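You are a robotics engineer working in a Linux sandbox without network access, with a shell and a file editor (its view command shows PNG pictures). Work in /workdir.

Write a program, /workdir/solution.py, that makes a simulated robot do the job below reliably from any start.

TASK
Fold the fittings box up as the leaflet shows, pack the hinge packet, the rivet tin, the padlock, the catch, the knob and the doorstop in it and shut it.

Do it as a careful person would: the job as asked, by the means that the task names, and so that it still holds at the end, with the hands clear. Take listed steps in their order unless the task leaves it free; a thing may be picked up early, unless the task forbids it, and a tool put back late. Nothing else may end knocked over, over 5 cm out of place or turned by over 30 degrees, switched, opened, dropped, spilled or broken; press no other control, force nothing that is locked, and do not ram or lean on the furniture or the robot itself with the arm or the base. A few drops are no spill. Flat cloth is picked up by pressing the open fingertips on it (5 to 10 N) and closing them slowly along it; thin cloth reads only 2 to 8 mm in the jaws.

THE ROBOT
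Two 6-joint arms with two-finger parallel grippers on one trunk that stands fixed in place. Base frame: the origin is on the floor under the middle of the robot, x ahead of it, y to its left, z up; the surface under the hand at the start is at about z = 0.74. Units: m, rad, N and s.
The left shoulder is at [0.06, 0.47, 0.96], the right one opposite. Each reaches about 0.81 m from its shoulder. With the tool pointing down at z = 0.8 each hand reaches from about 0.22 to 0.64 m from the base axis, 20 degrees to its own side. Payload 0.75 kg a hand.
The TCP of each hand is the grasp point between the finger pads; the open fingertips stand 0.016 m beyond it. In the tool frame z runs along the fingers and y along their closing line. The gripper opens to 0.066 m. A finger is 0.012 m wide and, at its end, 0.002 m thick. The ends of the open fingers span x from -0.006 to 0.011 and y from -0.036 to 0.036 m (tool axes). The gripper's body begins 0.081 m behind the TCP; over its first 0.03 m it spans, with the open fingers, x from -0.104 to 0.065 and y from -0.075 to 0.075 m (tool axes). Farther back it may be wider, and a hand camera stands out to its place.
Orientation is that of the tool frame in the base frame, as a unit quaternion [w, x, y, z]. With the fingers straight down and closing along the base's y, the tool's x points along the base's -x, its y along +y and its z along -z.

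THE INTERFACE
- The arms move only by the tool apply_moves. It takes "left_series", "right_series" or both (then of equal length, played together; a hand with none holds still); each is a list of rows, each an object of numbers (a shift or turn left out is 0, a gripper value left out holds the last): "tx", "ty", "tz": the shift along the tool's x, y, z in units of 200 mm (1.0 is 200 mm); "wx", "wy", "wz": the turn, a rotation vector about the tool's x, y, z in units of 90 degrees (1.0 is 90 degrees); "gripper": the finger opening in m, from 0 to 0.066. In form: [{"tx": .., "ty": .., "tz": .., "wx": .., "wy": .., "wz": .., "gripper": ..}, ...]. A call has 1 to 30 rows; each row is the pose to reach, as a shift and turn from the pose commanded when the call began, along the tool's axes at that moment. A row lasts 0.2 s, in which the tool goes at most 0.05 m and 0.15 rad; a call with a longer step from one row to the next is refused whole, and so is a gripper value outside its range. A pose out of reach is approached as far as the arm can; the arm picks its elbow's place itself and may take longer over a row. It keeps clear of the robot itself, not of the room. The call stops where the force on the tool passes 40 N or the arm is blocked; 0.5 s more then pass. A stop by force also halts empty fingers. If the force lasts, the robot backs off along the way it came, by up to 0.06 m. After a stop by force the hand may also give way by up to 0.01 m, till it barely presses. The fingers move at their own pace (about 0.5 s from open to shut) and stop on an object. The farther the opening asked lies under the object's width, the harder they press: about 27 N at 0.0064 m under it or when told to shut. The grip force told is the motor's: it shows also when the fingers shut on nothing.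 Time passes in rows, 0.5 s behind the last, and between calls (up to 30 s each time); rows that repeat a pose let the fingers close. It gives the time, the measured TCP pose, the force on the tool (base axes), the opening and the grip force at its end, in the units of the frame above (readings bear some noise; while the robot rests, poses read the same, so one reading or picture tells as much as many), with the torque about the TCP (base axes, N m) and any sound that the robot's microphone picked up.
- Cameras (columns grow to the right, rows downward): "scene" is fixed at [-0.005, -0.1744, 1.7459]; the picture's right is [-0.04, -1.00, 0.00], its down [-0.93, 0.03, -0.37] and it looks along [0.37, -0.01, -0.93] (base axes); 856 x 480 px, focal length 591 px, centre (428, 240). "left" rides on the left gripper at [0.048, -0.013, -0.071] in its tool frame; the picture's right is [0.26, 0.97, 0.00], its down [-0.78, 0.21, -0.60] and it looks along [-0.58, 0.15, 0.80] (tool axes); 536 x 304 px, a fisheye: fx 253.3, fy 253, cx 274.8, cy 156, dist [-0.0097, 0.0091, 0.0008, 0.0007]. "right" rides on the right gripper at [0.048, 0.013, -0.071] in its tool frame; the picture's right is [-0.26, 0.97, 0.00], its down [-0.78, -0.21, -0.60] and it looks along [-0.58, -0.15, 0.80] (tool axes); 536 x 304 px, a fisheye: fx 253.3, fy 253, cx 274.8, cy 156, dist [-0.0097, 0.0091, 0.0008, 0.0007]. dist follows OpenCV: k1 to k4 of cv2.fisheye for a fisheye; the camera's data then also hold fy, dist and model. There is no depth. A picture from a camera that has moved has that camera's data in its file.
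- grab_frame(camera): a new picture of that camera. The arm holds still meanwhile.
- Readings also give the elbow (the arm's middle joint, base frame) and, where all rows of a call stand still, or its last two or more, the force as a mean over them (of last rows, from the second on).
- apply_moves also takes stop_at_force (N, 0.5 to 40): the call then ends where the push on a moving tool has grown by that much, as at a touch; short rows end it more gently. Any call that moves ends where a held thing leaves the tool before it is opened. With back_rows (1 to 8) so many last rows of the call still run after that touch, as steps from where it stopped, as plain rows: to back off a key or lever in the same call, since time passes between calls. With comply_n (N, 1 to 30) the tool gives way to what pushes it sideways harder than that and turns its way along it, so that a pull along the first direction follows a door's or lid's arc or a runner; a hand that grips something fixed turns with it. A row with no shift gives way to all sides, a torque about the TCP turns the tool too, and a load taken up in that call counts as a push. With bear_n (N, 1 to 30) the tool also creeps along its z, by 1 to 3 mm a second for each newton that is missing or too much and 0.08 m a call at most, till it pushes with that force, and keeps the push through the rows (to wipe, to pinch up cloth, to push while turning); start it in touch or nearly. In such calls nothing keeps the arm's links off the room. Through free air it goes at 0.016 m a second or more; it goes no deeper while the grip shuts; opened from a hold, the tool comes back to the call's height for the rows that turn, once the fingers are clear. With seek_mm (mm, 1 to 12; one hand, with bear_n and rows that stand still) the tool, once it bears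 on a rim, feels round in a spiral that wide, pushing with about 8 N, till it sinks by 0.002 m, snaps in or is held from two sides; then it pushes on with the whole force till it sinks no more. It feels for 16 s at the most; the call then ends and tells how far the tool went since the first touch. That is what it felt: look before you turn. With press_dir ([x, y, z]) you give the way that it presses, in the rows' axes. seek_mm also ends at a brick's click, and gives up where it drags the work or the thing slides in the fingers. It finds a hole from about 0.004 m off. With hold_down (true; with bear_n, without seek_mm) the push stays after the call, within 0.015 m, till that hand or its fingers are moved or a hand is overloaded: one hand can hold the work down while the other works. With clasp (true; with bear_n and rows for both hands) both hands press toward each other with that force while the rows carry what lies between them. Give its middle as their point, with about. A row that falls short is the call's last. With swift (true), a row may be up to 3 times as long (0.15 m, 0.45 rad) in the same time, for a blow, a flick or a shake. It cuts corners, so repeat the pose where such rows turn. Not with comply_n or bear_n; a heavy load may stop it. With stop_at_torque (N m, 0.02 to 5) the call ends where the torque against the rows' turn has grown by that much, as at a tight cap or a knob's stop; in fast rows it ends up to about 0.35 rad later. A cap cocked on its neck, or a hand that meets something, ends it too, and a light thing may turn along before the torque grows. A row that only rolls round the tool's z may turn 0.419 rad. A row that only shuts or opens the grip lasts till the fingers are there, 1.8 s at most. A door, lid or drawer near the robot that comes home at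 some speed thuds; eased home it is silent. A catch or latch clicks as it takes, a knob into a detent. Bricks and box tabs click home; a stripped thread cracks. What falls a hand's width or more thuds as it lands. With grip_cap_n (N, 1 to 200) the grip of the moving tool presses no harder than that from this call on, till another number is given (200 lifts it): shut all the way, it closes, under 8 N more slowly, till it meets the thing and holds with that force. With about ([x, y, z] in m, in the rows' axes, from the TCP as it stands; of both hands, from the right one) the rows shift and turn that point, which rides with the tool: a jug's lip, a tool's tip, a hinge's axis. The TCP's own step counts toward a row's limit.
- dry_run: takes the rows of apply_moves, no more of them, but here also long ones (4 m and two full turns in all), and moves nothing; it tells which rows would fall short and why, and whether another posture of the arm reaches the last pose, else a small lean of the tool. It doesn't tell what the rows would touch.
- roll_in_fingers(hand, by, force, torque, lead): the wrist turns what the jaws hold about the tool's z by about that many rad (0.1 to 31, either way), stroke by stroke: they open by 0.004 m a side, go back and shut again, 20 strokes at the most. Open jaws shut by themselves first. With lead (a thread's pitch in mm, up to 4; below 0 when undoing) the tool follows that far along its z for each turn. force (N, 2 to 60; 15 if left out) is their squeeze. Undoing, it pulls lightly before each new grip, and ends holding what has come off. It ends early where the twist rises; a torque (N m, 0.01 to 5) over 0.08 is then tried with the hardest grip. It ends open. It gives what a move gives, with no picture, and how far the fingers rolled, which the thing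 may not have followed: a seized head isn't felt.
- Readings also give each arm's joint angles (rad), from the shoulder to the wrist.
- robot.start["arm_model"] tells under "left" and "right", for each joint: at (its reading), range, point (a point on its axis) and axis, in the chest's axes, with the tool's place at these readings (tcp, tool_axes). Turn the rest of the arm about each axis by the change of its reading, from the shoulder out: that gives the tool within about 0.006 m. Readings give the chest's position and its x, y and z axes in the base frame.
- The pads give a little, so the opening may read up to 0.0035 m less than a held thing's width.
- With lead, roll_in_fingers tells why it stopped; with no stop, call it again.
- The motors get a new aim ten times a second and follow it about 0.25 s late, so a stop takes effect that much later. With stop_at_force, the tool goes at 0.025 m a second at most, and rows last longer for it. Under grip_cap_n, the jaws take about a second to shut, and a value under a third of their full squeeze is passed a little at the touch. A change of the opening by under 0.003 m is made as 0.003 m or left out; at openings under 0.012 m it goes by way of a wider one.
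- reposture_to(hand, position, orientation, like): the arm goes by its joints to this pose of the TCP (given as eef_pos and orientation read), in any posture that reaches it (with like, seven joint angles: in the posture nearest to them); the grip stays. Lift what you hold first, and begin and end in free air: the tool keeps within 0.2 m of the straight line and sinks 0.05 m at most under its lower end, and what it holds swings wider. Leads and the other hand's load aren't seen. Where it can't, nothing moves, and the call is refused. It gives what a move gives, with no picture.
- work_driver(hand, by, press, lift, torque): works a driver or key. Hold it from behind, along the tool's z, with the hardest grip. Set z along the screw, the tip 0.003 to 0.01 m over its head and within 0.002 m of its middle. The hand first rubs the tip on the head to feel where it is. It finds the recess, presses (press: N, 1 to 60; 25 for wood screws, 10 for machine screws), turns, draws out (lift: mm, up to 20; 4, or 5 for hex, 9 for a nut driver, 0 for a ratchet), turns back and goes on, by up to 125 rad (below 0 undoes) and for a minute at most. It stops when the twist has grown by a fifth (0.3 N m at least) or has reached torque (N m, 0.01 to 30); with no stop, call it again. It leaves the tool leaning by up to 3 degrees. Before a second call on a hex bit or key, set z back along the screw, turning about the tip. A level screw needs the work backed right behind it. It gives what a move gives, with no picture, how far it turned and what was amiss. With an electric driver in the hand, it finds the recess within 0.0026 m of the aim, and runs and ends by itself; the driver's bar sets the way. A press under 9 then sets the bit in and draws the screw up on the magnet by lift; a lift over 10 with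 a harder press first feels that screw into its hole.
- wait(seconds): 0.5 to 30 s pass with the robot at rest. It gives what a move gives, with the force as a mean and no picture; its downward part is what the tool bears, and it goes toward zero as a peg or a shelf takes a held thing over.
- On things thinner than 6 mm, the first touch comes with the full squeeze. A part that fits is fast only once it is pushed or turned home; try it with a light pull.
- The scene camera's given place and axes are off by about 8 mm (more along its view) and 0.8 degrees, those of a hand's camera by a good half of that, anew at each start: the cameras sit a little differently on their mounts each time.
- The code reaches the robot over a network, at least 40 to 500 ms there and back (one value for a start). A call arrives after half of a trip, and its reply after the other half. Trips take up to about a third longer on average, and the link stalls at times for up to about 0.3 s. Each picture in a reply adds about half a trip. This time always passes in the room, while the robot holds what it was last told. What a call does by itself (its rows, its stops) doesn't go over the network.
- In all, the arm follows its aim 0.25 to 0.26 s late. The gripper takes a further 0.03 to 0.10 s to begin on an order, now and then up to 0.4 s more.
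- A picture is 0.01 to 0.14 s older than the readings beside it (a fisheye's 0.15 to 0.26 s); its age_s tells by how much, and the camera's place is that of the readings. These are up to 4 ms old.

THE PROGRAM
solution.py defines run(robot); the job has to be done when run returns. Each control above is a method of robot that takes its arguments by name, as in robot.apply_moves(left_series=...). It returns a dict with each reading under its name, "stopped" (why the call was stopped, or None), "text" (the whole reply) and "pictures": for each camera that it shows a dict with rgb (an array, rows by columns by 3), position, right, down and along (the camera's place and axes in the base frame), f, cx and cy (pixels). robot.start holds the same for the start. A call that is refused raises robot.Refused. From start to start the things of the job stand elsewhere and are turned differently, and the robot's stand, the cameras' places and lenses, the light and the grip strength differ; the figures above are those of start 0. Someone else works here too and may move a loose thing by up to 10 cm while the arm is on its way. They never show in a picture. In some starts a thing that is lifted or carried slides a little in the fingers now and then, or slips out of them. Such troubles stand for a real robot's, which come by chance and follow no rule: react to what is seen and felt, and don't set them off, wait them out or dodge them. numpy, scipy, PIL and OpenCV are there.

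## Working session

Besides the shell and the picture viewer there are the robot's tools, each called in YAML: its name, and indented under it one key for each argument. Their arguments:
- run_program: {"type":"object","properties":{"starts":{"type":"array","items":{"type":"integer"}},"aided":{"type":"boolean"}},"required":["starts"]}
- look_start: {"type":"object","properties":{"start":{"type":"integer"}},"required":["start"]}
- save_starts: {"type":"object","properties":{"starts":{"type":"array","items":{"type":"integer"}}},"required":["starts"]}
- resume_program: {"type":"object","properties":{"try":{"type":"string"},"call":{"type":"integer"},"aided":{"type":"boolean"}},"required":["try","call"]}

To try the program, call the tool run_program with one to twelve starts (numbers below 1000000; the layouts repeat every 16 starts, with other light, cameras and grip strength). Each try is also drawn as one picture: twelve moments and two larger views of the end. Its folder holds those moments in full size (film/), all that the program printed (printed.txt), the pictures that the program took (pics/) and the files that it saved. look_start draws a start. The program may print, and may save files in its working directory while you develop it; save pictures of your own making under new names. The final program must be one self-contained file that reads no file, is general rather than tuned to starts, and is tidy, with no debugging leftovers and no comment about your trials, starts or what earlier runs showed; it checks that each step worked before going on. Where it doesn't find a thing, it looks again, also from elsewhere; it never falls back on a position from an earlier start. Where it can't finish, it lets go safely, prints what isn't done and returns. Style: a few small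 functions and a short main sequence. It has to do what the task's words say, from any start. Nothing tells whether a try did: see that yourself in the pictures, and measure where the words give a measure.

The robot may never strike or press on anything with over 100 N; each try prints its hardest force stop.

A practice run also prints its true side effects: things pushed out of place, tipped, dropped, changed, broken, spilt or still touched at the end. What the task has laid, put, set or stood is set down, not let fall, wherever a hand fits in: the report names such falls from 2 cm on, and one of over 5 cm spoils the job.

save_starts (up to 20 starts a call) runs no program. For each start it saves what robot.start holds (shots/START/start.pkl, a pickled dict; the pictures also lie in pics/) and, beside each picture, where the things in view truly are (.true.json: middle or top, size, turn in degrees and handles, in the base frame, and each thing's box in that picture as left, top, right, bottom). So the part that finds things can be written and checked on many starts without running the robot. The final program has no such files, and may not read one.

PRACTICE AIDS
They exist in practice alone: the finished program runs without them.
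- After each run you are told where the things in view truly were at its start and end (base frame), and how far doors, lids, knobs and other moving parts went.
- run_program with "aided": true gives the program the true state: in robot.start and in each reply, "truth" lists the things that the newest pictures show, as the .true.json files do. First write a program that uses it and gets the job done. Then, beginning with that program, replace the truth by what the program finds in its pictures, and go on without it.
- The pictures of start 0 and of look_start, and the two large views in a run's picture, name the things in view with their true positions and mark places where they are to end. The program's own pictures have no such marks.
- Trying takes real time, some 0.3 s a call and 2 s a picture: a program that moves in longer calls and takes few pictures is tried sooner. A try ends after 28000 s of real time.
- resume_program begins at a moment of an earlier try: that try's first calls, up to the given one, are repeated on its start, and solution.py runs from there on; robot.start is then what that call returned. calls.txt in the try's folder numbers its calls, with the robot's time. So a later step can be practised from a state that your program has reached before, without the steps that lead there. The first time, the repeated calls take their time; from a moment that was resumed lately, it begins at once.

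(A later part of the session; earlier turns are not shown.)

```bash
cd /workdir && cat src/f_rig.py src/g_job.py src/i_fold.py dev/tail.py dev/m1.py dev/build.py
```

```text
# ---------------------------------------------------------------- moving

def between(a, b, t):
    """The pose that lies a part t of the way from pose a to pose b."""
    return a[0] + (b[0] - a[0]) * t, a[1] @ rotation(rotation_vector(a[1].T @ b[1]) * t)


def strides(a, b, step, turn):
    """How many steps of some length and turn lie between two poses."""
    return max(norm(b[0] - a[0]) / step, norm(rotation_vector(a[1].T @ b[1])) / turn)


def paced(rows):
    """Each arm's rows, with more put in wherever a step would be longer than the robot allows."""
    result = {arm: [arm.command] for arm in rows}
    for moment in zip(*rows.values()):
        legs = [(series, series[-1], row) for series, row in zip(result.values(), moment)]
        count = 1 + int(max(strides(a, b, 48, 0.145) for _, a, b in legs))
        for series, a, b in legs:
            series += [(*between(a, b, (k + 1) / count), b[2]) for k in range(count)]
    return {arm: series[1:] for arm, series in result.items()}


class Rig:
    """Moves the two arms."""

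    def __init__(self, robot):
        self.robot, self.reply, self.clicks = robot, robot.start, 0
        self.left, self.right = self.arms = Arm('left', robot.start), Arm('right', robot.start)

    def other(self, arm):
        return self.right if arm is self.left else self.left

    def call(self, control, **arguments):
        try:
            reply = getattr(self.robot, control)(**arguments)
        except self.robot.Refused as refusal:
            raise Failed(f'a call was refused: {refusal}')
        self.clicks += ''.join(re.findall('heard.*', reply['text'])).count('click')
        if 'time_s' in reply:
            self.reply = reply
            for arm in self.arms:
                arm.read(reply)
        return reply

    def wait(self, seconds):
        self.call('wait', seconds=seconds)

    def play(self, rows, **options):
        """Sends rows for one arm or both, 30 at a time."""
        while any(rows.values()):
            rows = paced(rows)
            reply = self.call('apply_moves', **options, **{
                arm.name + '_series': arm.series(series[:30]) for arm, series in rows.items()})
            for arm, series in rows.items():
                arm.command = series[:30][-1]
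            done, count = 30, max(map(len, rows.values()))
            if 'now the measured one' in reply['text']:
                rows = {arm: rows.get(arm, [arm.command] * count) for arm in self.arms}
                for arm in self.arms:
                    arm.command = arm.told
            if 'left the tool' in (reply['stopped'] or '') and not any(len(arm.cargo) for arm in self.arms):
                done = max(int(re.search(r'row (\d+)', reply['text']).group(1)) - 1, 1)  # card slid out of a pinch
            elif reply['stopped'] or 'out of reach' in reply['text']:
                for arm in self.arms:
                    arm.rest()
                raise Failed(reply['stopped'] or 'a pose was out of reach')
            rows = {arm: series[done:] for arm, series in rows.items()}

    def move(self, arm, *goals, also=(), step=25, turn=0.11, hold=0, **options):
        """Moves in straight lines through the goals, and the other arm in step with it through its own."""
        paths = {arm: goals, self.other(arm): also} if also else {arm: goals}
        rows = {mover: [] for mover in paths}
        for k in range(len(goals)):
            legs = {mover: (mover.goal, path[min(k, len(path) - 1)]) for mover, path in paths.items()}
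            count = max(max(strides(a, b, step, turn), norm(b.push - a.push) / 6, 1) for a, b in legs.values())
            for mover, (a, b) in legs.items():
                for t in np.linspace(0, 1, int(count + 1.99))[1:]:
                    q = mover.solve(Goal(*between(a, b, t)))[0]
                    rows[mover].append(mover.row(q, b.width, a.push + (b.push - a.push) * t))
                mover.goal = b
        self.play({mover: series + series[-1:] * hold for mover, series in rows.items()}, **options)

    def grip(self, arm, width, rows=4, **options):
        self.move(arm, arm.goal.opened(width), hold=rows - 1, **options)

    def settle(self, arm, tolerance=1.5):
        """Corrects the command until the fingertips have got to their goal."""
        for _ in range(3):
            if norm(arm.tip - arm.goal.tip) < tolerance:
                return
            error = np.where(abs(arm.target - arm.joints) > 0.0015, arm.target - arm.joints, 0)
            arm.bias = arm.bias + error * np.where(np.sign(error) * arm.sense > 0.5, 1, 0.5)
            arm.sense = np.where(error, np.sign(error), arm.sense)
            self.move(arm, arm.goal)

    def route(self, arm, goal, obstacles):
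        """Joint angles to pass on the way to a goal: the shortest of some raised and widened ways that is clear."""
        tree, others = cKDTree(obstacles), self.other(arm).balls(whole=True)

        def clearance(q, width):
            balls = arm.balls(q, width)
            room = min((tree.query(balls[:, :3])[0] - balls[:, 3]).min(), headroom(balls).min())
            return min(room, gap(balls, others) - 8), balls[0, :3]

        def via(end, height, shift=(0, 0)):
            tip = vec(*end.tip[:2] + vec(*shift) * (1, arm.side), max(end.tip[2], BENCH + height))
            return np.clip(arm.solve(end._replace(tip=tip))[0], *(LIMITS + (0.12, -0.12)).T + arm.offsets)

        def danger(way):
            worst = 0
            for k, (a, b) in enumerate(zip(way, way[1:])):
                for t in np.linspace(0, 1, int(abs(b - a) @ LEVERS / 30) + 2)[1:]:
                    clear, place = clearance(a + (b - a) * t, goal.width if k else arm.goal.width)
                    worst = max(worst, min(20, *(c - 3 + 0.2 * norm(place - p) for c, p in ends)) - clear)
            return worst

        first, last = arm.target, arm.solve(goal)[0]
        ends = clearance(first, arm.goal.width), clearance(last, goal.width)
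        ways = [[first, first, last]] + [
            [first, via(arm.goal, height), via(arm.goal, height, shift), via(goal, height, shift), via(goal, height), last]
            for height in (70, 110, 160, 220, 290) for shift in ((0, 0), (-50, 0), (0, 90), (-50, 180))]
        tried = []
        for way in sorted(ways, key=lambda way: (abs(np.diff(way, axis=0)) @ LEVERS).sum()):
            tried.append((danger(way), way))
            if not tried[-1][0]:
                break
        worst, way = min(tried, key=lambda pair: pair[0])
        dbg(route=(arm.name, len(tried), worst, [round(c) for c, _ in ends]))
        if worst > 25:
            raise Failed('no way is clear')
        return way

    def swing(self, arm, way, goal):
        """Moves by the joints along a way to a goal."""
        rows, arm.bias = [], np.zeros(6)
        for k, (a, b) in enumerate(zip(way, way[1:])):
            poses = [arm.forward(q)[:2] for q in np.linspace(a, b, 9)]
            pace = max(strides(*leg, 35, 0.125) for leg in zip(poses, poses[1:]))
            if pace > 0.005 or k == len(way) - 2:
                steps = np.linspace(a, b, int(max(8 * pace, abs(b - a).max() / 0.2)) + 2)[1:]
                rows += [arm.row(q, goal.width if k else arm.goal.width) for q in (*steps, b)]
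        arm.goal = goal
        self.play({arm: rows})


# ---------------------------------------------------------------- looking

Sighting = namedtuple('Sighting', 'arm reading told seen weight round')
ERRORS = np.r_[np.tile(np.repeat((0.05, 0.05, 6, 0.008), 3), 2), np.repeat((8, 0.014), 3)]
WIDE = (34, 24, 16, 10, 6, 4, 2.5, 1.5, 1)


class Job(Rig):
    """The robot, and what it knows of its own errors, the box, the fittings and the room."""

    def __init__(self, robot):
        super().__init__(robot)
        self.box, self.room, self.places = Box(0, 0), None, {}
        self.errors, self.sightings, self.rounds = np.zeros(30), [], []

    def camera(self, arm, reading, told, errors):
        """The true pose of an arm's camera, or of the scene camera."""
        if arm is None:
            return told[0] + errors[24:27], told[1] @ rotation(errors[27:30])
        return arm.correct(*told, reading, *errors[12 * self.arms.index(arm):][:12].reshape(2, 6))

    def view(self, arm=None):
        """A new picture from an arm's camera, or from the scene camera."""
        name = arm.name if arm else 'scene'
        view = View(self.call('grab_frame', camera=name)['pictures'][name])
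        view.position, view.axes = self.camera(arm, arm and arm.reading, view.told, self.errors)
        for each in self.arms:
            if each is arm:
                view.hide_fingers(arm.position, arm.axes, arm.width)
            else:
                view.hide_balls(each.balls(whole=True))
        return view

    def sight(self, arm=None):
        """Notes where a camera sees itself over the flat blank, and calibrates anew."""
        view = self.view(arm)
        fit = best(fit_box(self.box, [view], 0.01, camera=(8, 0.05 if arm else 0.014), scales=WIDE[k:]) for k in range(4))
        dbg(sight=(arm, view, fit))
        if fit.share < 0.36:
            return False
        error = fit.cameras[0]
        seen = self.box.local(view.position + error[:3]), self.box.axes.T @ view.axes @ rotation(error[3:])
        spread = fit.spread[3:, 3:] + np.diag(np.repeat((0.7, 0.003 if arm else 0.0005), 3) ** 2)
        weight = np.linalg.inv(np.linalg.cholesky(spread))
        self.sightings.append(Sighting(arm, arm and arm.reading, view.told, seen, weight, len(self.rounds) - 1))
        self.calibrate()
        return True

    def calibrate(self):
        """Finds the errors, and the blank's place in each round, that agree best with all sightings."""
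        def misfit(x):
            misses = [x[:30] / ERRORS]
            for s in self.sightings:
                position, axes = self.camera(s.arm, s.reading, s.told, x)
                box = Box(*x[30 + 3 * s.round:][:3])
                miss = s.weight @ np.r_[position - box.point(s.seen[0]), rotation_vector(s.seen[1].T @ box.axes.T @ axes)]
                misses.append(miss / (1 + miss @ miss / 50) ** 0.35)
            return np.concatenate(misses)
        scale = np.r_[ERRORS, np.tile((8, 8, 1), len(self.rounds))]
        x = least_squares(misfit, np.concatenate([self.errors, *self.rounds]), x_scale=scale, max_nfev=6).x
        dbg(misfit=misfit(x))
        self.errors, self.rounds = x[:30], list(x[30:].reshape(-1, 3))
        self.box.place = self.rounds[-1].copy()
        for arm, offsets in zip(self.arms, x[:24].reshape(2, 12)[:, :6]):
            arm.target, arm.offsets = arm.target + offsets - arm.offsets, offsets
            arm.read(self.reply)
            position, axes = arm.forward(arm.target)[:2]
            arm.goal = arm.goal._replace(tip=position + axes @ TIP, axes=axes)

    def obstacles(self):
        """Points on everything that the arms must keep clear of."""
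        if self.room is None:
            return np.zeros((1, 3))
        fittings = [placed(FITTINGS[name].shape, place) for name, place in self.places.items()]
        return np.vstack([self.box.surface(), self.room.solids, *fittings])

    def travel(self, arm, goal):
        if arm.ease(goal) < -3:
            raise Failed('a pose is out of reach')
        self.swing(arm, self.route(arm, goal, self.obstacles()), goal)

    def park(self, *arms):
        for arm in arms or self.arms:
            if norm(arm.goal.tip - arm.park.tip) > 30:
                self.travel(arm, arm.park)


# ---------------------------------------------------------------- getting ready

def viewpoint(job, arm, azimuth, lean, roll):
    """A free pose with this orientation from which the arm's camera looks at the blank, if there is one."""
    axes, solids = tool(azimuth * arm.side, lean) @ yawed(roll * arm.side), cKDTree(job.room.solids)
    for v, u in product((90, 0, 150, -90, -170), (0, -60, 60)):
        goal = Goal(job.box.point((u, v * arm.side - 50 * (arm is job.right), 0)) - axes @ (-100, 0, 115), axes)
        q, ease = arm.solve(goal)
        balls = arm.balls(q)
        if ease > 20 and min((solids.query(balls[:, :3])[0] - balls[:, 3]).min(), headroom(balls).min()) > 40:
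            return goal


def calibrate(job, orientations):
    """Calibrates both arms and the scene camera by looking at the flat blank from several sides."""
    job.park()
    earlier = list(job.sightings)
    job.rounds.append(job.box.place.copy())
    job.sight()
    for arm in job.arms:
        seen = 0
        for goal in filter(None, (viewpoint(job, arm, *orientation) for orientation in orientations)):
            job.travel(arm, goal)
            seen += job.sight(arm)
        job.park(arm)
        dbg(seen=seen)


# ---------------------------------------------------------------- holding and dragging the box

Hold = namedtuple('Hold', 'spot width push')
ON_BASE = Hold((0, -5, 3), OPEN, (0, 0, -17))
BEHIND_BASE = Hold((0, -55, 3), OPEN, (0, 0, -17))
ON_LID = {u: Hold((u, -178, 3), 40, (0, 0, -17)) for u in (-30, 30)}
BY_LID_HINGE = Hold((0, -163, 3), 40, (0, 0, -17))
ON_FRONT_WALL = Hold((0, 69, 55), 40, (0, -3, -17))


def let_go(job, arm):
    """Takes a hand off the box."""
    if arm.holding:
        arm.holding = None
        job.move(arm, arm.goal.eased(), arm.goal.raised(25))


def hold(job, arm, how):
    """Holds the box down with one hand's fingertips."""
    def goal():
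        return at(job.box, how.spot, tool(-90 * arm.side, 45), how.width)

    if arm.holding != how:
        let_go(job, job.other(arm))
        let_go(job, arm)
        job.travel(arm, goal().raised(35))
        job.look(arm)
        job.move(arm, goal().raised(6))
        job.settle(arm, 3)
        job.move(arm, goal(), goal().pushing(job.box.axes @ how.push), step=3)
        arm.holding = how


def drag(job, arm, how, place):
    """Slides the box over the bench to a place, with a hand pressed lightly on it."""
    job.park(job.other(arm))
    for _ in range(4):
        hold(job, arm, how)
        job.move(arm, arm.goal.eased().pushing(-9 * UP))
        job.look(arm)
        if norm((job.box.place - place) * (1, 1, 2)) < 7:
            return let_go(job, arm)
        start, there = arm.goal, Box(*place, job.box.angles)
        end = Goal(vec(*there.point(job.box.local(arm.tip))[:2], start.tip[2]),
                   there.axes @ job.box.axes.T @ arm.axes, start.width, start.push)
        friction = 4.8 * unit(end.tip - start.tip)
        job.move(arm, start.pushing(friction), end.pushing(friction), step=12, turn=0.05)
        job.move(arm, end._replace(tip=end.tip + (end.tip - arm.tip) * (1, 1, 0)).pushing(friction), end)
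        job.box = there
        let_go(job, arm)
        job.look(arm, shift=12)
        if norm((job.box.place - place) * (1, 1, 2)) < 9:
            return
    raise Failed('the box does not slide into place')


# ---------------------------------------------------------------- folding

def spring(length, angle, lever):
    """The force with which a hinge of some length resists being bent."""
    return 1.08 * length * np.radians(max(min(angle, 21), 0.45 * angle)) / lever


class Crease:
    """A panel that lies flat, and the poses in which one fingertip bends it up from behind its free edge."""

    def __init__(self, name, point, reach, length, azimuth, lean):
        self.name, self.point, self.reach, self.length = name, vec(*point, SKIN), reach, length
        self.axis, self.upright = vec(*PANELS[name].axis, 0), tool(azimuth, lean)
        self.outward = np.cross(UP, self.axis)
        self.finger = np.sign(self.upright[:, 1] @ self.outward)

    def axes(self, tilt):
        return rotation(-self.axis * np.radians(tilt)) @ self.upright

    def turned(self, angle):
        return rotation(self.axis * np.radians(angle))

    def goal(self, box, angle, beyond=0, depth=0, behind=1.5, inward=0, lift=0):
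        """The finger at the panel's edge, or beyond it, or some depth down its back, pushing inward and lifting."""
        tilt, turn = 7 + 18 * ramp(angle, 50, 100), self.turned(angle)
        p = self.point + turn @ (self.outward * (self.reach + beyond) - UP * behind)
        p -= depth * self.turned(max(angle, 94 - tilt)) @ self.outward
        return at(box, vec(*p[:2], max(p[2], 0)), self.axes(tilt), OPEN - 36 * ramp(angle, 95, 135), self.finger,
                  turn @ (UP * lift - self.outward * inward))


SIDES = Crease('far side', (96.4, 15), 51.4, 141, -90, 30), Crease('near side', (-96.4, 15), 51.4, 141, -90, 12)
WINGS = Crease('far wing', (92.3, -205), 43.2, 126, 90, 30), Crease('near wing', (-92.3, -205), 43.2, 126, 90, 12)
FRONT = Crease('front', (0, 74.1), 105.9, 195, 0, 8)
FLAP = Crease('flap', (0, -263.3), 42.8, 175, 0, 8)


def pry(job, arm, crease, force):
    """Presses a fingertip against a flat panel's edge and lifts the panel by it, so that it stays off the bench."""
    def braced(angle):
        return held.pushing(job.box.axes @ crease.outward * 0.5 * force * np.cos(np.radians(angle)))

    held, angles = job.other(arm).goal, (20, 40)
    job.travel(arm, crease.goal(job.box, 0, beyond=5).raised(25))
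    job.move(arm, crease.goal(job.box, 0, beyond=5).raised(5))
    job.settle(arm, 1)
    job.look(arm)
    box = job.box
    job.move(arm, crease.goal(box, 0, beyond=4).raised(3), crease.goal(box, 0, beyond=4, behind=3, lift=-3), step=2)
    job.move(arm, crease.goal(box, 0, inward=force, lift=-2), also=[braced(0)], step=2)
    job.move(arm, *(crease.goal(box, a, behind=1, inward=force, lift=spring(crease.length, a, crease.reach) + force / 5)
                    for a in angles), also=[braced(a) for a in angles], step=30, hold=5)
    job.move(arm, crease.goal(box, 40), crease.goal(box, 40, beyond=15), also=[held])
    job.look(arm, hinge=(crease.name, 0, 30))


def bend(job, arm, crease, end, dwell):
    """Bends a raised panel over to an angle and keeps it there a while, so that the card takes a set."""
    def pushed(a):
        lift = spring(crease.length, a, crease.reach - 14) * (1 - 0.4 * ramp(a, 90, 150)) + 6 * ramp(a, 150, 172)
        return crease.goal(job.box, a, depth=14, inward=150 / crease.reach * ramp(a, 80, 40), lift=lift)

    start = job.box.angle(crease.name)
    job.travel(arm, crease.goal(job.box, max(start - 12, 30), beyond=15))
    job.move(arm, crease.goal(job.box, max(start - 12, min(start, 30)), beyond=6, depth=14), step=15)
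    job.settle(arm, 2)
    job.move(arm, *map(pushed, np.linspace(start, end, int((end - start) / 10) + 2)), step=15)
    job.wait(dwell)
    dbg(state='bent')
    arm.bias, rest = np.zeros(6), 0.58 * end
    job.move(arm, *(crease.goal(job.box, a, depth=14) for a in np.linspace(end, rest - 18, 8)))
    job.move(arm, arm.goal.raised(35))
    job.look(arm, hinge=(crease.name, rest - 24, rest + 18))


def fold(job, arm, how, crease, end, dwell, least, force=10):
    """Creases a panel, while the other hand holds the box, until it stands at some least angle by itself."""
    hold(job, job.other(arm), how)
    for _ in range(8):
        if job.box.angle(crease.name) >= least:
            return
        if job.box.angle(crease.name) < 9:
            pry(job, arm, crease, force)
        else:
            bend(job, arm, crease, end, dwell)
            end, dwell = min(end + 1.3 * max(least + 4 - job.box.angle(crease.name), 0), 172), dwell + 1
    raise Failed(f'the {crease.name} does not stay up')


def ear_goal(box, name, angle, width=12, above=0, off=1.5, force=0):
    """The narrowly open fingers astride an ear's end, one of them against its outer face."""
    su, sv = (1 if 'far' in name else -1), (1 if 'front' in name else -1)
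    p, axes = box.on(name, (su * (118.4 + above), sv * 119.7, -off), {name: angle})
    down, along, normal = -su * axes[:, 0], axes[:, 1], axes[:, 2]
    if su > 0:  # on the far side the hand leans away from the leaflet
        out = vec(0.7, -0.7 * sv, 0)
        down = unit(down + 0.22 * (out @ along) * along + 0.18 * max(out @ normal, 0) * normal)
    x = unit(sv * (along - down * (along @ down)))
    return Goal(box.point(p + normal * width / 2), box.axes @ vec(x, np.cross(down, x), down).T, width,
                box.axes @ normal * force)


def fold_ear(job, arm, how, name, end, least):
    """Swings an ear of a standing side wall in, until it stays at some least angle."""
    def goal(*arguments, **options):
        return ear_goal(job.box, name, *arguments, **options)

    hold(job, job.other(arm), how)
    for _ in range(3):
        start = job.box.angle(name)
        if start >= least:
            return
        job.travel(arm, goal(start, 30, above=45, off=15))
        job.settle(arm, 2)
        job.look(arm)
        job.move(arm, goal(start, 30, off=15), goal(start, off=5))
        job.move(arm, *(goal(a, force=spring(60, a, 48)) for a in np.linspace(start, end, int((end - start) / 7.5) + 1)),
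                 step=15, turn=0.14)
        job.wait(6)
        dbg(state='bent')
        arm.bias, rest = np.zeros(6), 0.58 * end
        job.move(arm, *map(goal, np.linspace(end, rest, 6)), goal(rest, 24, off=12), goal(rest, 24, above=60, off=12),
                 turn=0.14)
        job.look(arm, hinge=(name, rest - 24, rest + 18))
        end += 5
    if job.box.angle(name) < least - 10:
        raise Failed(f'the {name} does not stay in')


def prefold_wall(job):
    """Takes the half raised front wall between the fingers and turns them, which bends its two upper hinges."""
    def goal(front, tilt, width=8, reach=48, off=2):
        p, _ = job.box.on('front', (0, 74.1 + reach, off), {'front': front})
        return at(job.box, p, FRONT.axes(tilt), width, -FRONT.finger)

    arm, front = job.left, job.box.angle('front')
    hold(job, job.right, BEHIND_BASE)
    job.travel(arm, goal(front, 90 - front, 30, 125, 15))
    job.move(arm, goal(front, 90 - front, 30, off=15), goal(front, 90 - front, off=4))
    job.move(arm, *(goal(front + (20 - front) * t, 90 - front + (front - 123) * t) for t in np.linspace(0.2, 1, 5)))
    job.settle(arm, 2)
    job.wait(6)
    dbg(state='bent')
    arm.bias = np.zeros(6)
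    job.move(arm, goal(30, -10), goal(40, 0), goal(40, 0, 30, off=10))
    job.move(arm, arm.goal.raised(80))
    job.box.angles.update(front=42, top=50, inner=15)
    job.look(arm, job.right, hinge=('inner', 0, 42), doubt={'front': 8, 'top': 8})


def roll_wall(job):
    """Rolls the inner wall over the ears and down inside the front wall, then pinches and presses the two together."""
    def goal(front, roll, reach=38, off=0, astride=False):
        angles = {'front': front, 'top': min(roll, 90), 'inner': max(roll - 90, 0)}
        p, axes = job.box.on('inner', (0, 131.9 + reach, -SKIN - off), angles)
        tilt = 20 * ramp(roll, 160, 110)
        width = (77 + 33 / np.tan(np.radians(front)) - p[1]) / np.cos(np.radians(tilt)) if astride else OPEN
        return at(job.box, (*p[:2], max(p[2], 20)), FRONT.axes(tilt), min(width, OPEN), -FRONT.finger, 2 * axes[:, 2])

    def pinch(z, width, v=71, finger=0, push=(0, 0, 0)):
        return at(job.box, (0, v, z), FRONT.axes(0), width, finger, push)

    arm, front, roll = job.left, job.box.angle('front'), job.box.angle('top') + job.box.angle('inner')
    hold(job, job.right, BEHIND_BASE)
    job.travel(arm, goal(front, roll, 40, 20).raised(20))
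    job.move(arm, goal(front, roll, 40, 20))
    job.move(arm, *(goal(front + (70 - front) * t, roll + (85 - roll) * t, 40) for t in np.linspace(0, 1, 5)), step=15)
    dbg(state='85')
    job.move(arm, goal(72, 100), goal(75, 112), step=10)
    job.move(arm, *(goal(front, 112, astride=True) for front in (75, 82, 90)), step=5)
    dbg(state='112')
    job.move(arm, *(goal(90, roll, astride=True) for roll in (120, 135, 150)), step=10)
    dbg(state='150')
    let_go(job, job.right)
    job.move(arm, pinch(10, 34, 76, FRONT.finger), step=5)
    dbg(state='low')
    job.move(arm, *(pinch(10, width, 76, FRONT.finger) for width in range(30, 9, -4)), pinch(10, 0), hold=5)
    dbg(state='pinched')
    job.grip(arm, 16, 3)
    job.move(arm, pinch(26, 16), step=6)
    job.grip(arm, 0, 6)
    job.grip(arm, 0, grip_cap_n=8)
    job.move(arm, pinch(16, 0, push=(0, 0, -8)), hold=2, step=2)
    dbg(state='slid')
    job.move(arm, pinch(16, 30), hold=3, grip_cap_n=200)
    job.move(arm, pinch(85, 30))
    job.box.angles.update(front=90, top=90, inner=90)


def press_wall(job, u):
    """Presses on the top of the double wall, so that its tabs click into their slots."""
    def goal(z, force=0):
        return at(job.box, (u, 68, z), tool(-90, 15), 20, push=(0, 0, -force))

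    job.travel(job.left, goal(75))
    job.look(job.left)
    job.move(job.left, goal(60))
    job.settle(job.left)
    job.move(job.left, goal(53), goal(53, 16), hold=2, step=3)
    job.move(job.left, goal(53), goal(80))
import pickle,glob,time,os,sys
np.set_printoptions(suppress=True,linewidth=200,precision=1)
TRUE={'front':'front wall','top':'wall top','inner':'inner wall','back':'back wall','lid':'lid','flap':'lid flap','far side':'left side','near side':'right side','far front ear':'left front ear','near front ear':'right front ear','far back ear':'left back ear','near back ear':'right back ear','far wing':'left lid wing','near wing':'right lid wing'}
def say(*a):
    with open('log.txt','a') as f: print(*a,file=f)
class D: truth={}; n=0; job=None; log=[]; pics=0; quiet=False
def tbox():
    t=D.truth.get('fittings box')
    return t and Box(t['centre'][0]*1000,t['centre'][1]*1000,t['yaw']%360-180,{k:D.truth[n]['now'] for k,n in TRUE.items() if n in D.truth})
def tplace(k):
    t=D.truth.get(k)
    if not t: return None
    c=np.array(t['centre'])*1000; c[2]=BENCH
    if k=='padlock': c=c-12*yawed(t['yaw'])[:,0]
    return vec(*c,t['yaw'])
def take(r):
    for t in r.get('truth',[]): D.truth[t['name'].replace('fittings box ','')]=t
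_call=Rig.call
def call(self,control,**a):
    if D.job is not self: D.job=self; take(self.robot.start)
    try: r=_call(self,control,**a)
    except Failed as e: D.n+=1; raise
    D.n+=1; take(r)
    for l in r['text'].split('\n'):
        if l and not l.startswith(('left_','right_','chest','time_s','left joints','right joints','taken','stops so far')): say('   !!',D.n,l[:200])
    return r
Rig.call=call
_view=Job.view
def view(self,arm=None):
    v=_view(self,arm); v.n=D.n
    D.log.append(dict(n=D.n,cam=arm.name if arm else 'scene',position=v.position,axes=v.axes,free=np.packbits(v.free),box=(self.box.place.copy(),dict(self.box.angles)),truth=dict(D.truth),places=dict(self.places),errors=self.errors.copy(),
        arms={a.name:dict(q=a.joints,reading=a.reading,tip=a.tip,axes=a.axes,position=a.position,width=a.width) for a in self.arms},caller=sys._getframe(2).f_code.co_name))
    return v
Job.view=view
def save(): pickle.dump(D.log,open('views.pkl','wb'))
def dbg(**k):
    j=D.job
    for key,v in k.items():
        if key=='route':
            if v[2]>3: say('   route',D.n+1,v[0],v[1],round(v[2]),v[3])
        elif key=='sight': say('sight',D.n,v[0] and v[0].name,f'{v[2].share:.2f}',v[2].cameras[0][:3],np.degrees(v[2].cameras[0][3:]))
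        elif key=='misfit':
            t=tbox(); D.misfit=v
        elif key=='found': pass
        else: say(key,v)
def run(robot):
    job=Job(robot); job.park(); v=job.view(); t=tbox()
    fit=search_box(v,job.box,range(-180,180,4)); say('search',fit.box.place-t.place,fit.share); job.box=fit.box if norm(fit.box.place-t.place)<40 else t
    job.room=Room(v,job.box)
    try:
        calibrate(job,[(-60,10,0),(-20,40,90),(-130,40,-90),(-30,40,-90)])
        say('box',job.box.place-tbox().place,'misfit',norm(D.misfit[30:].reshape(-1,6),axis=1)); say(job.errors[:6]*57.3,job.errors[12:18]*57.3,job.errors[6:9],job.errors[18:21],job.errors[24:27])
        job.view()
        for k in FITTINGS:
            p=tplace(k)
            if p is None: say('no',k); continue
            arm=job.left if k in('catch','knob','doorstop') else job.right
            G=[Goal(p[:3]+UP*50,tool(az,l),55) for l in(0,10,20,30,40) for az in((p[3],p[3]+180) if FITTINGS[k].turns else range(-90,91,30))]
            g=max(G,key=lambda g:min(arm.ease(g),15)-g.axes[2,2]*5-g.axes[0,0])
            if arm.ease(g)<0: say('unreach',k); continue
            job.park(job.other(arm)); job.travel(arm,g); job.settle(arm); job.view(arm)
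        job.park(); job.view()
    finally: save()
import glob,sys,re
src=''.join(open(f).read().rstrip('\n')+'\n\n\n' for f in sorted(glob.glob('/workdir/src/[a-z]_*.py'))).rstrip('\n')+'\n'
if sys.argv[1:]==['final']:
    open('/workdir/solution.py','w').write(''.join(l for l in src.splitlines(True) if 'dbg(' not in l))
else:
    open('/workdir/dev/built.py','w').write(src+'\n'+open('/workdir/dev/tail.py').read())
    open('/workdir/solution.py','w').write("import sys; sys.path.insert(0,'/workdir/dev')\nimport built\nfrom built import *\n"+open(sys.argv[1]).read())
```

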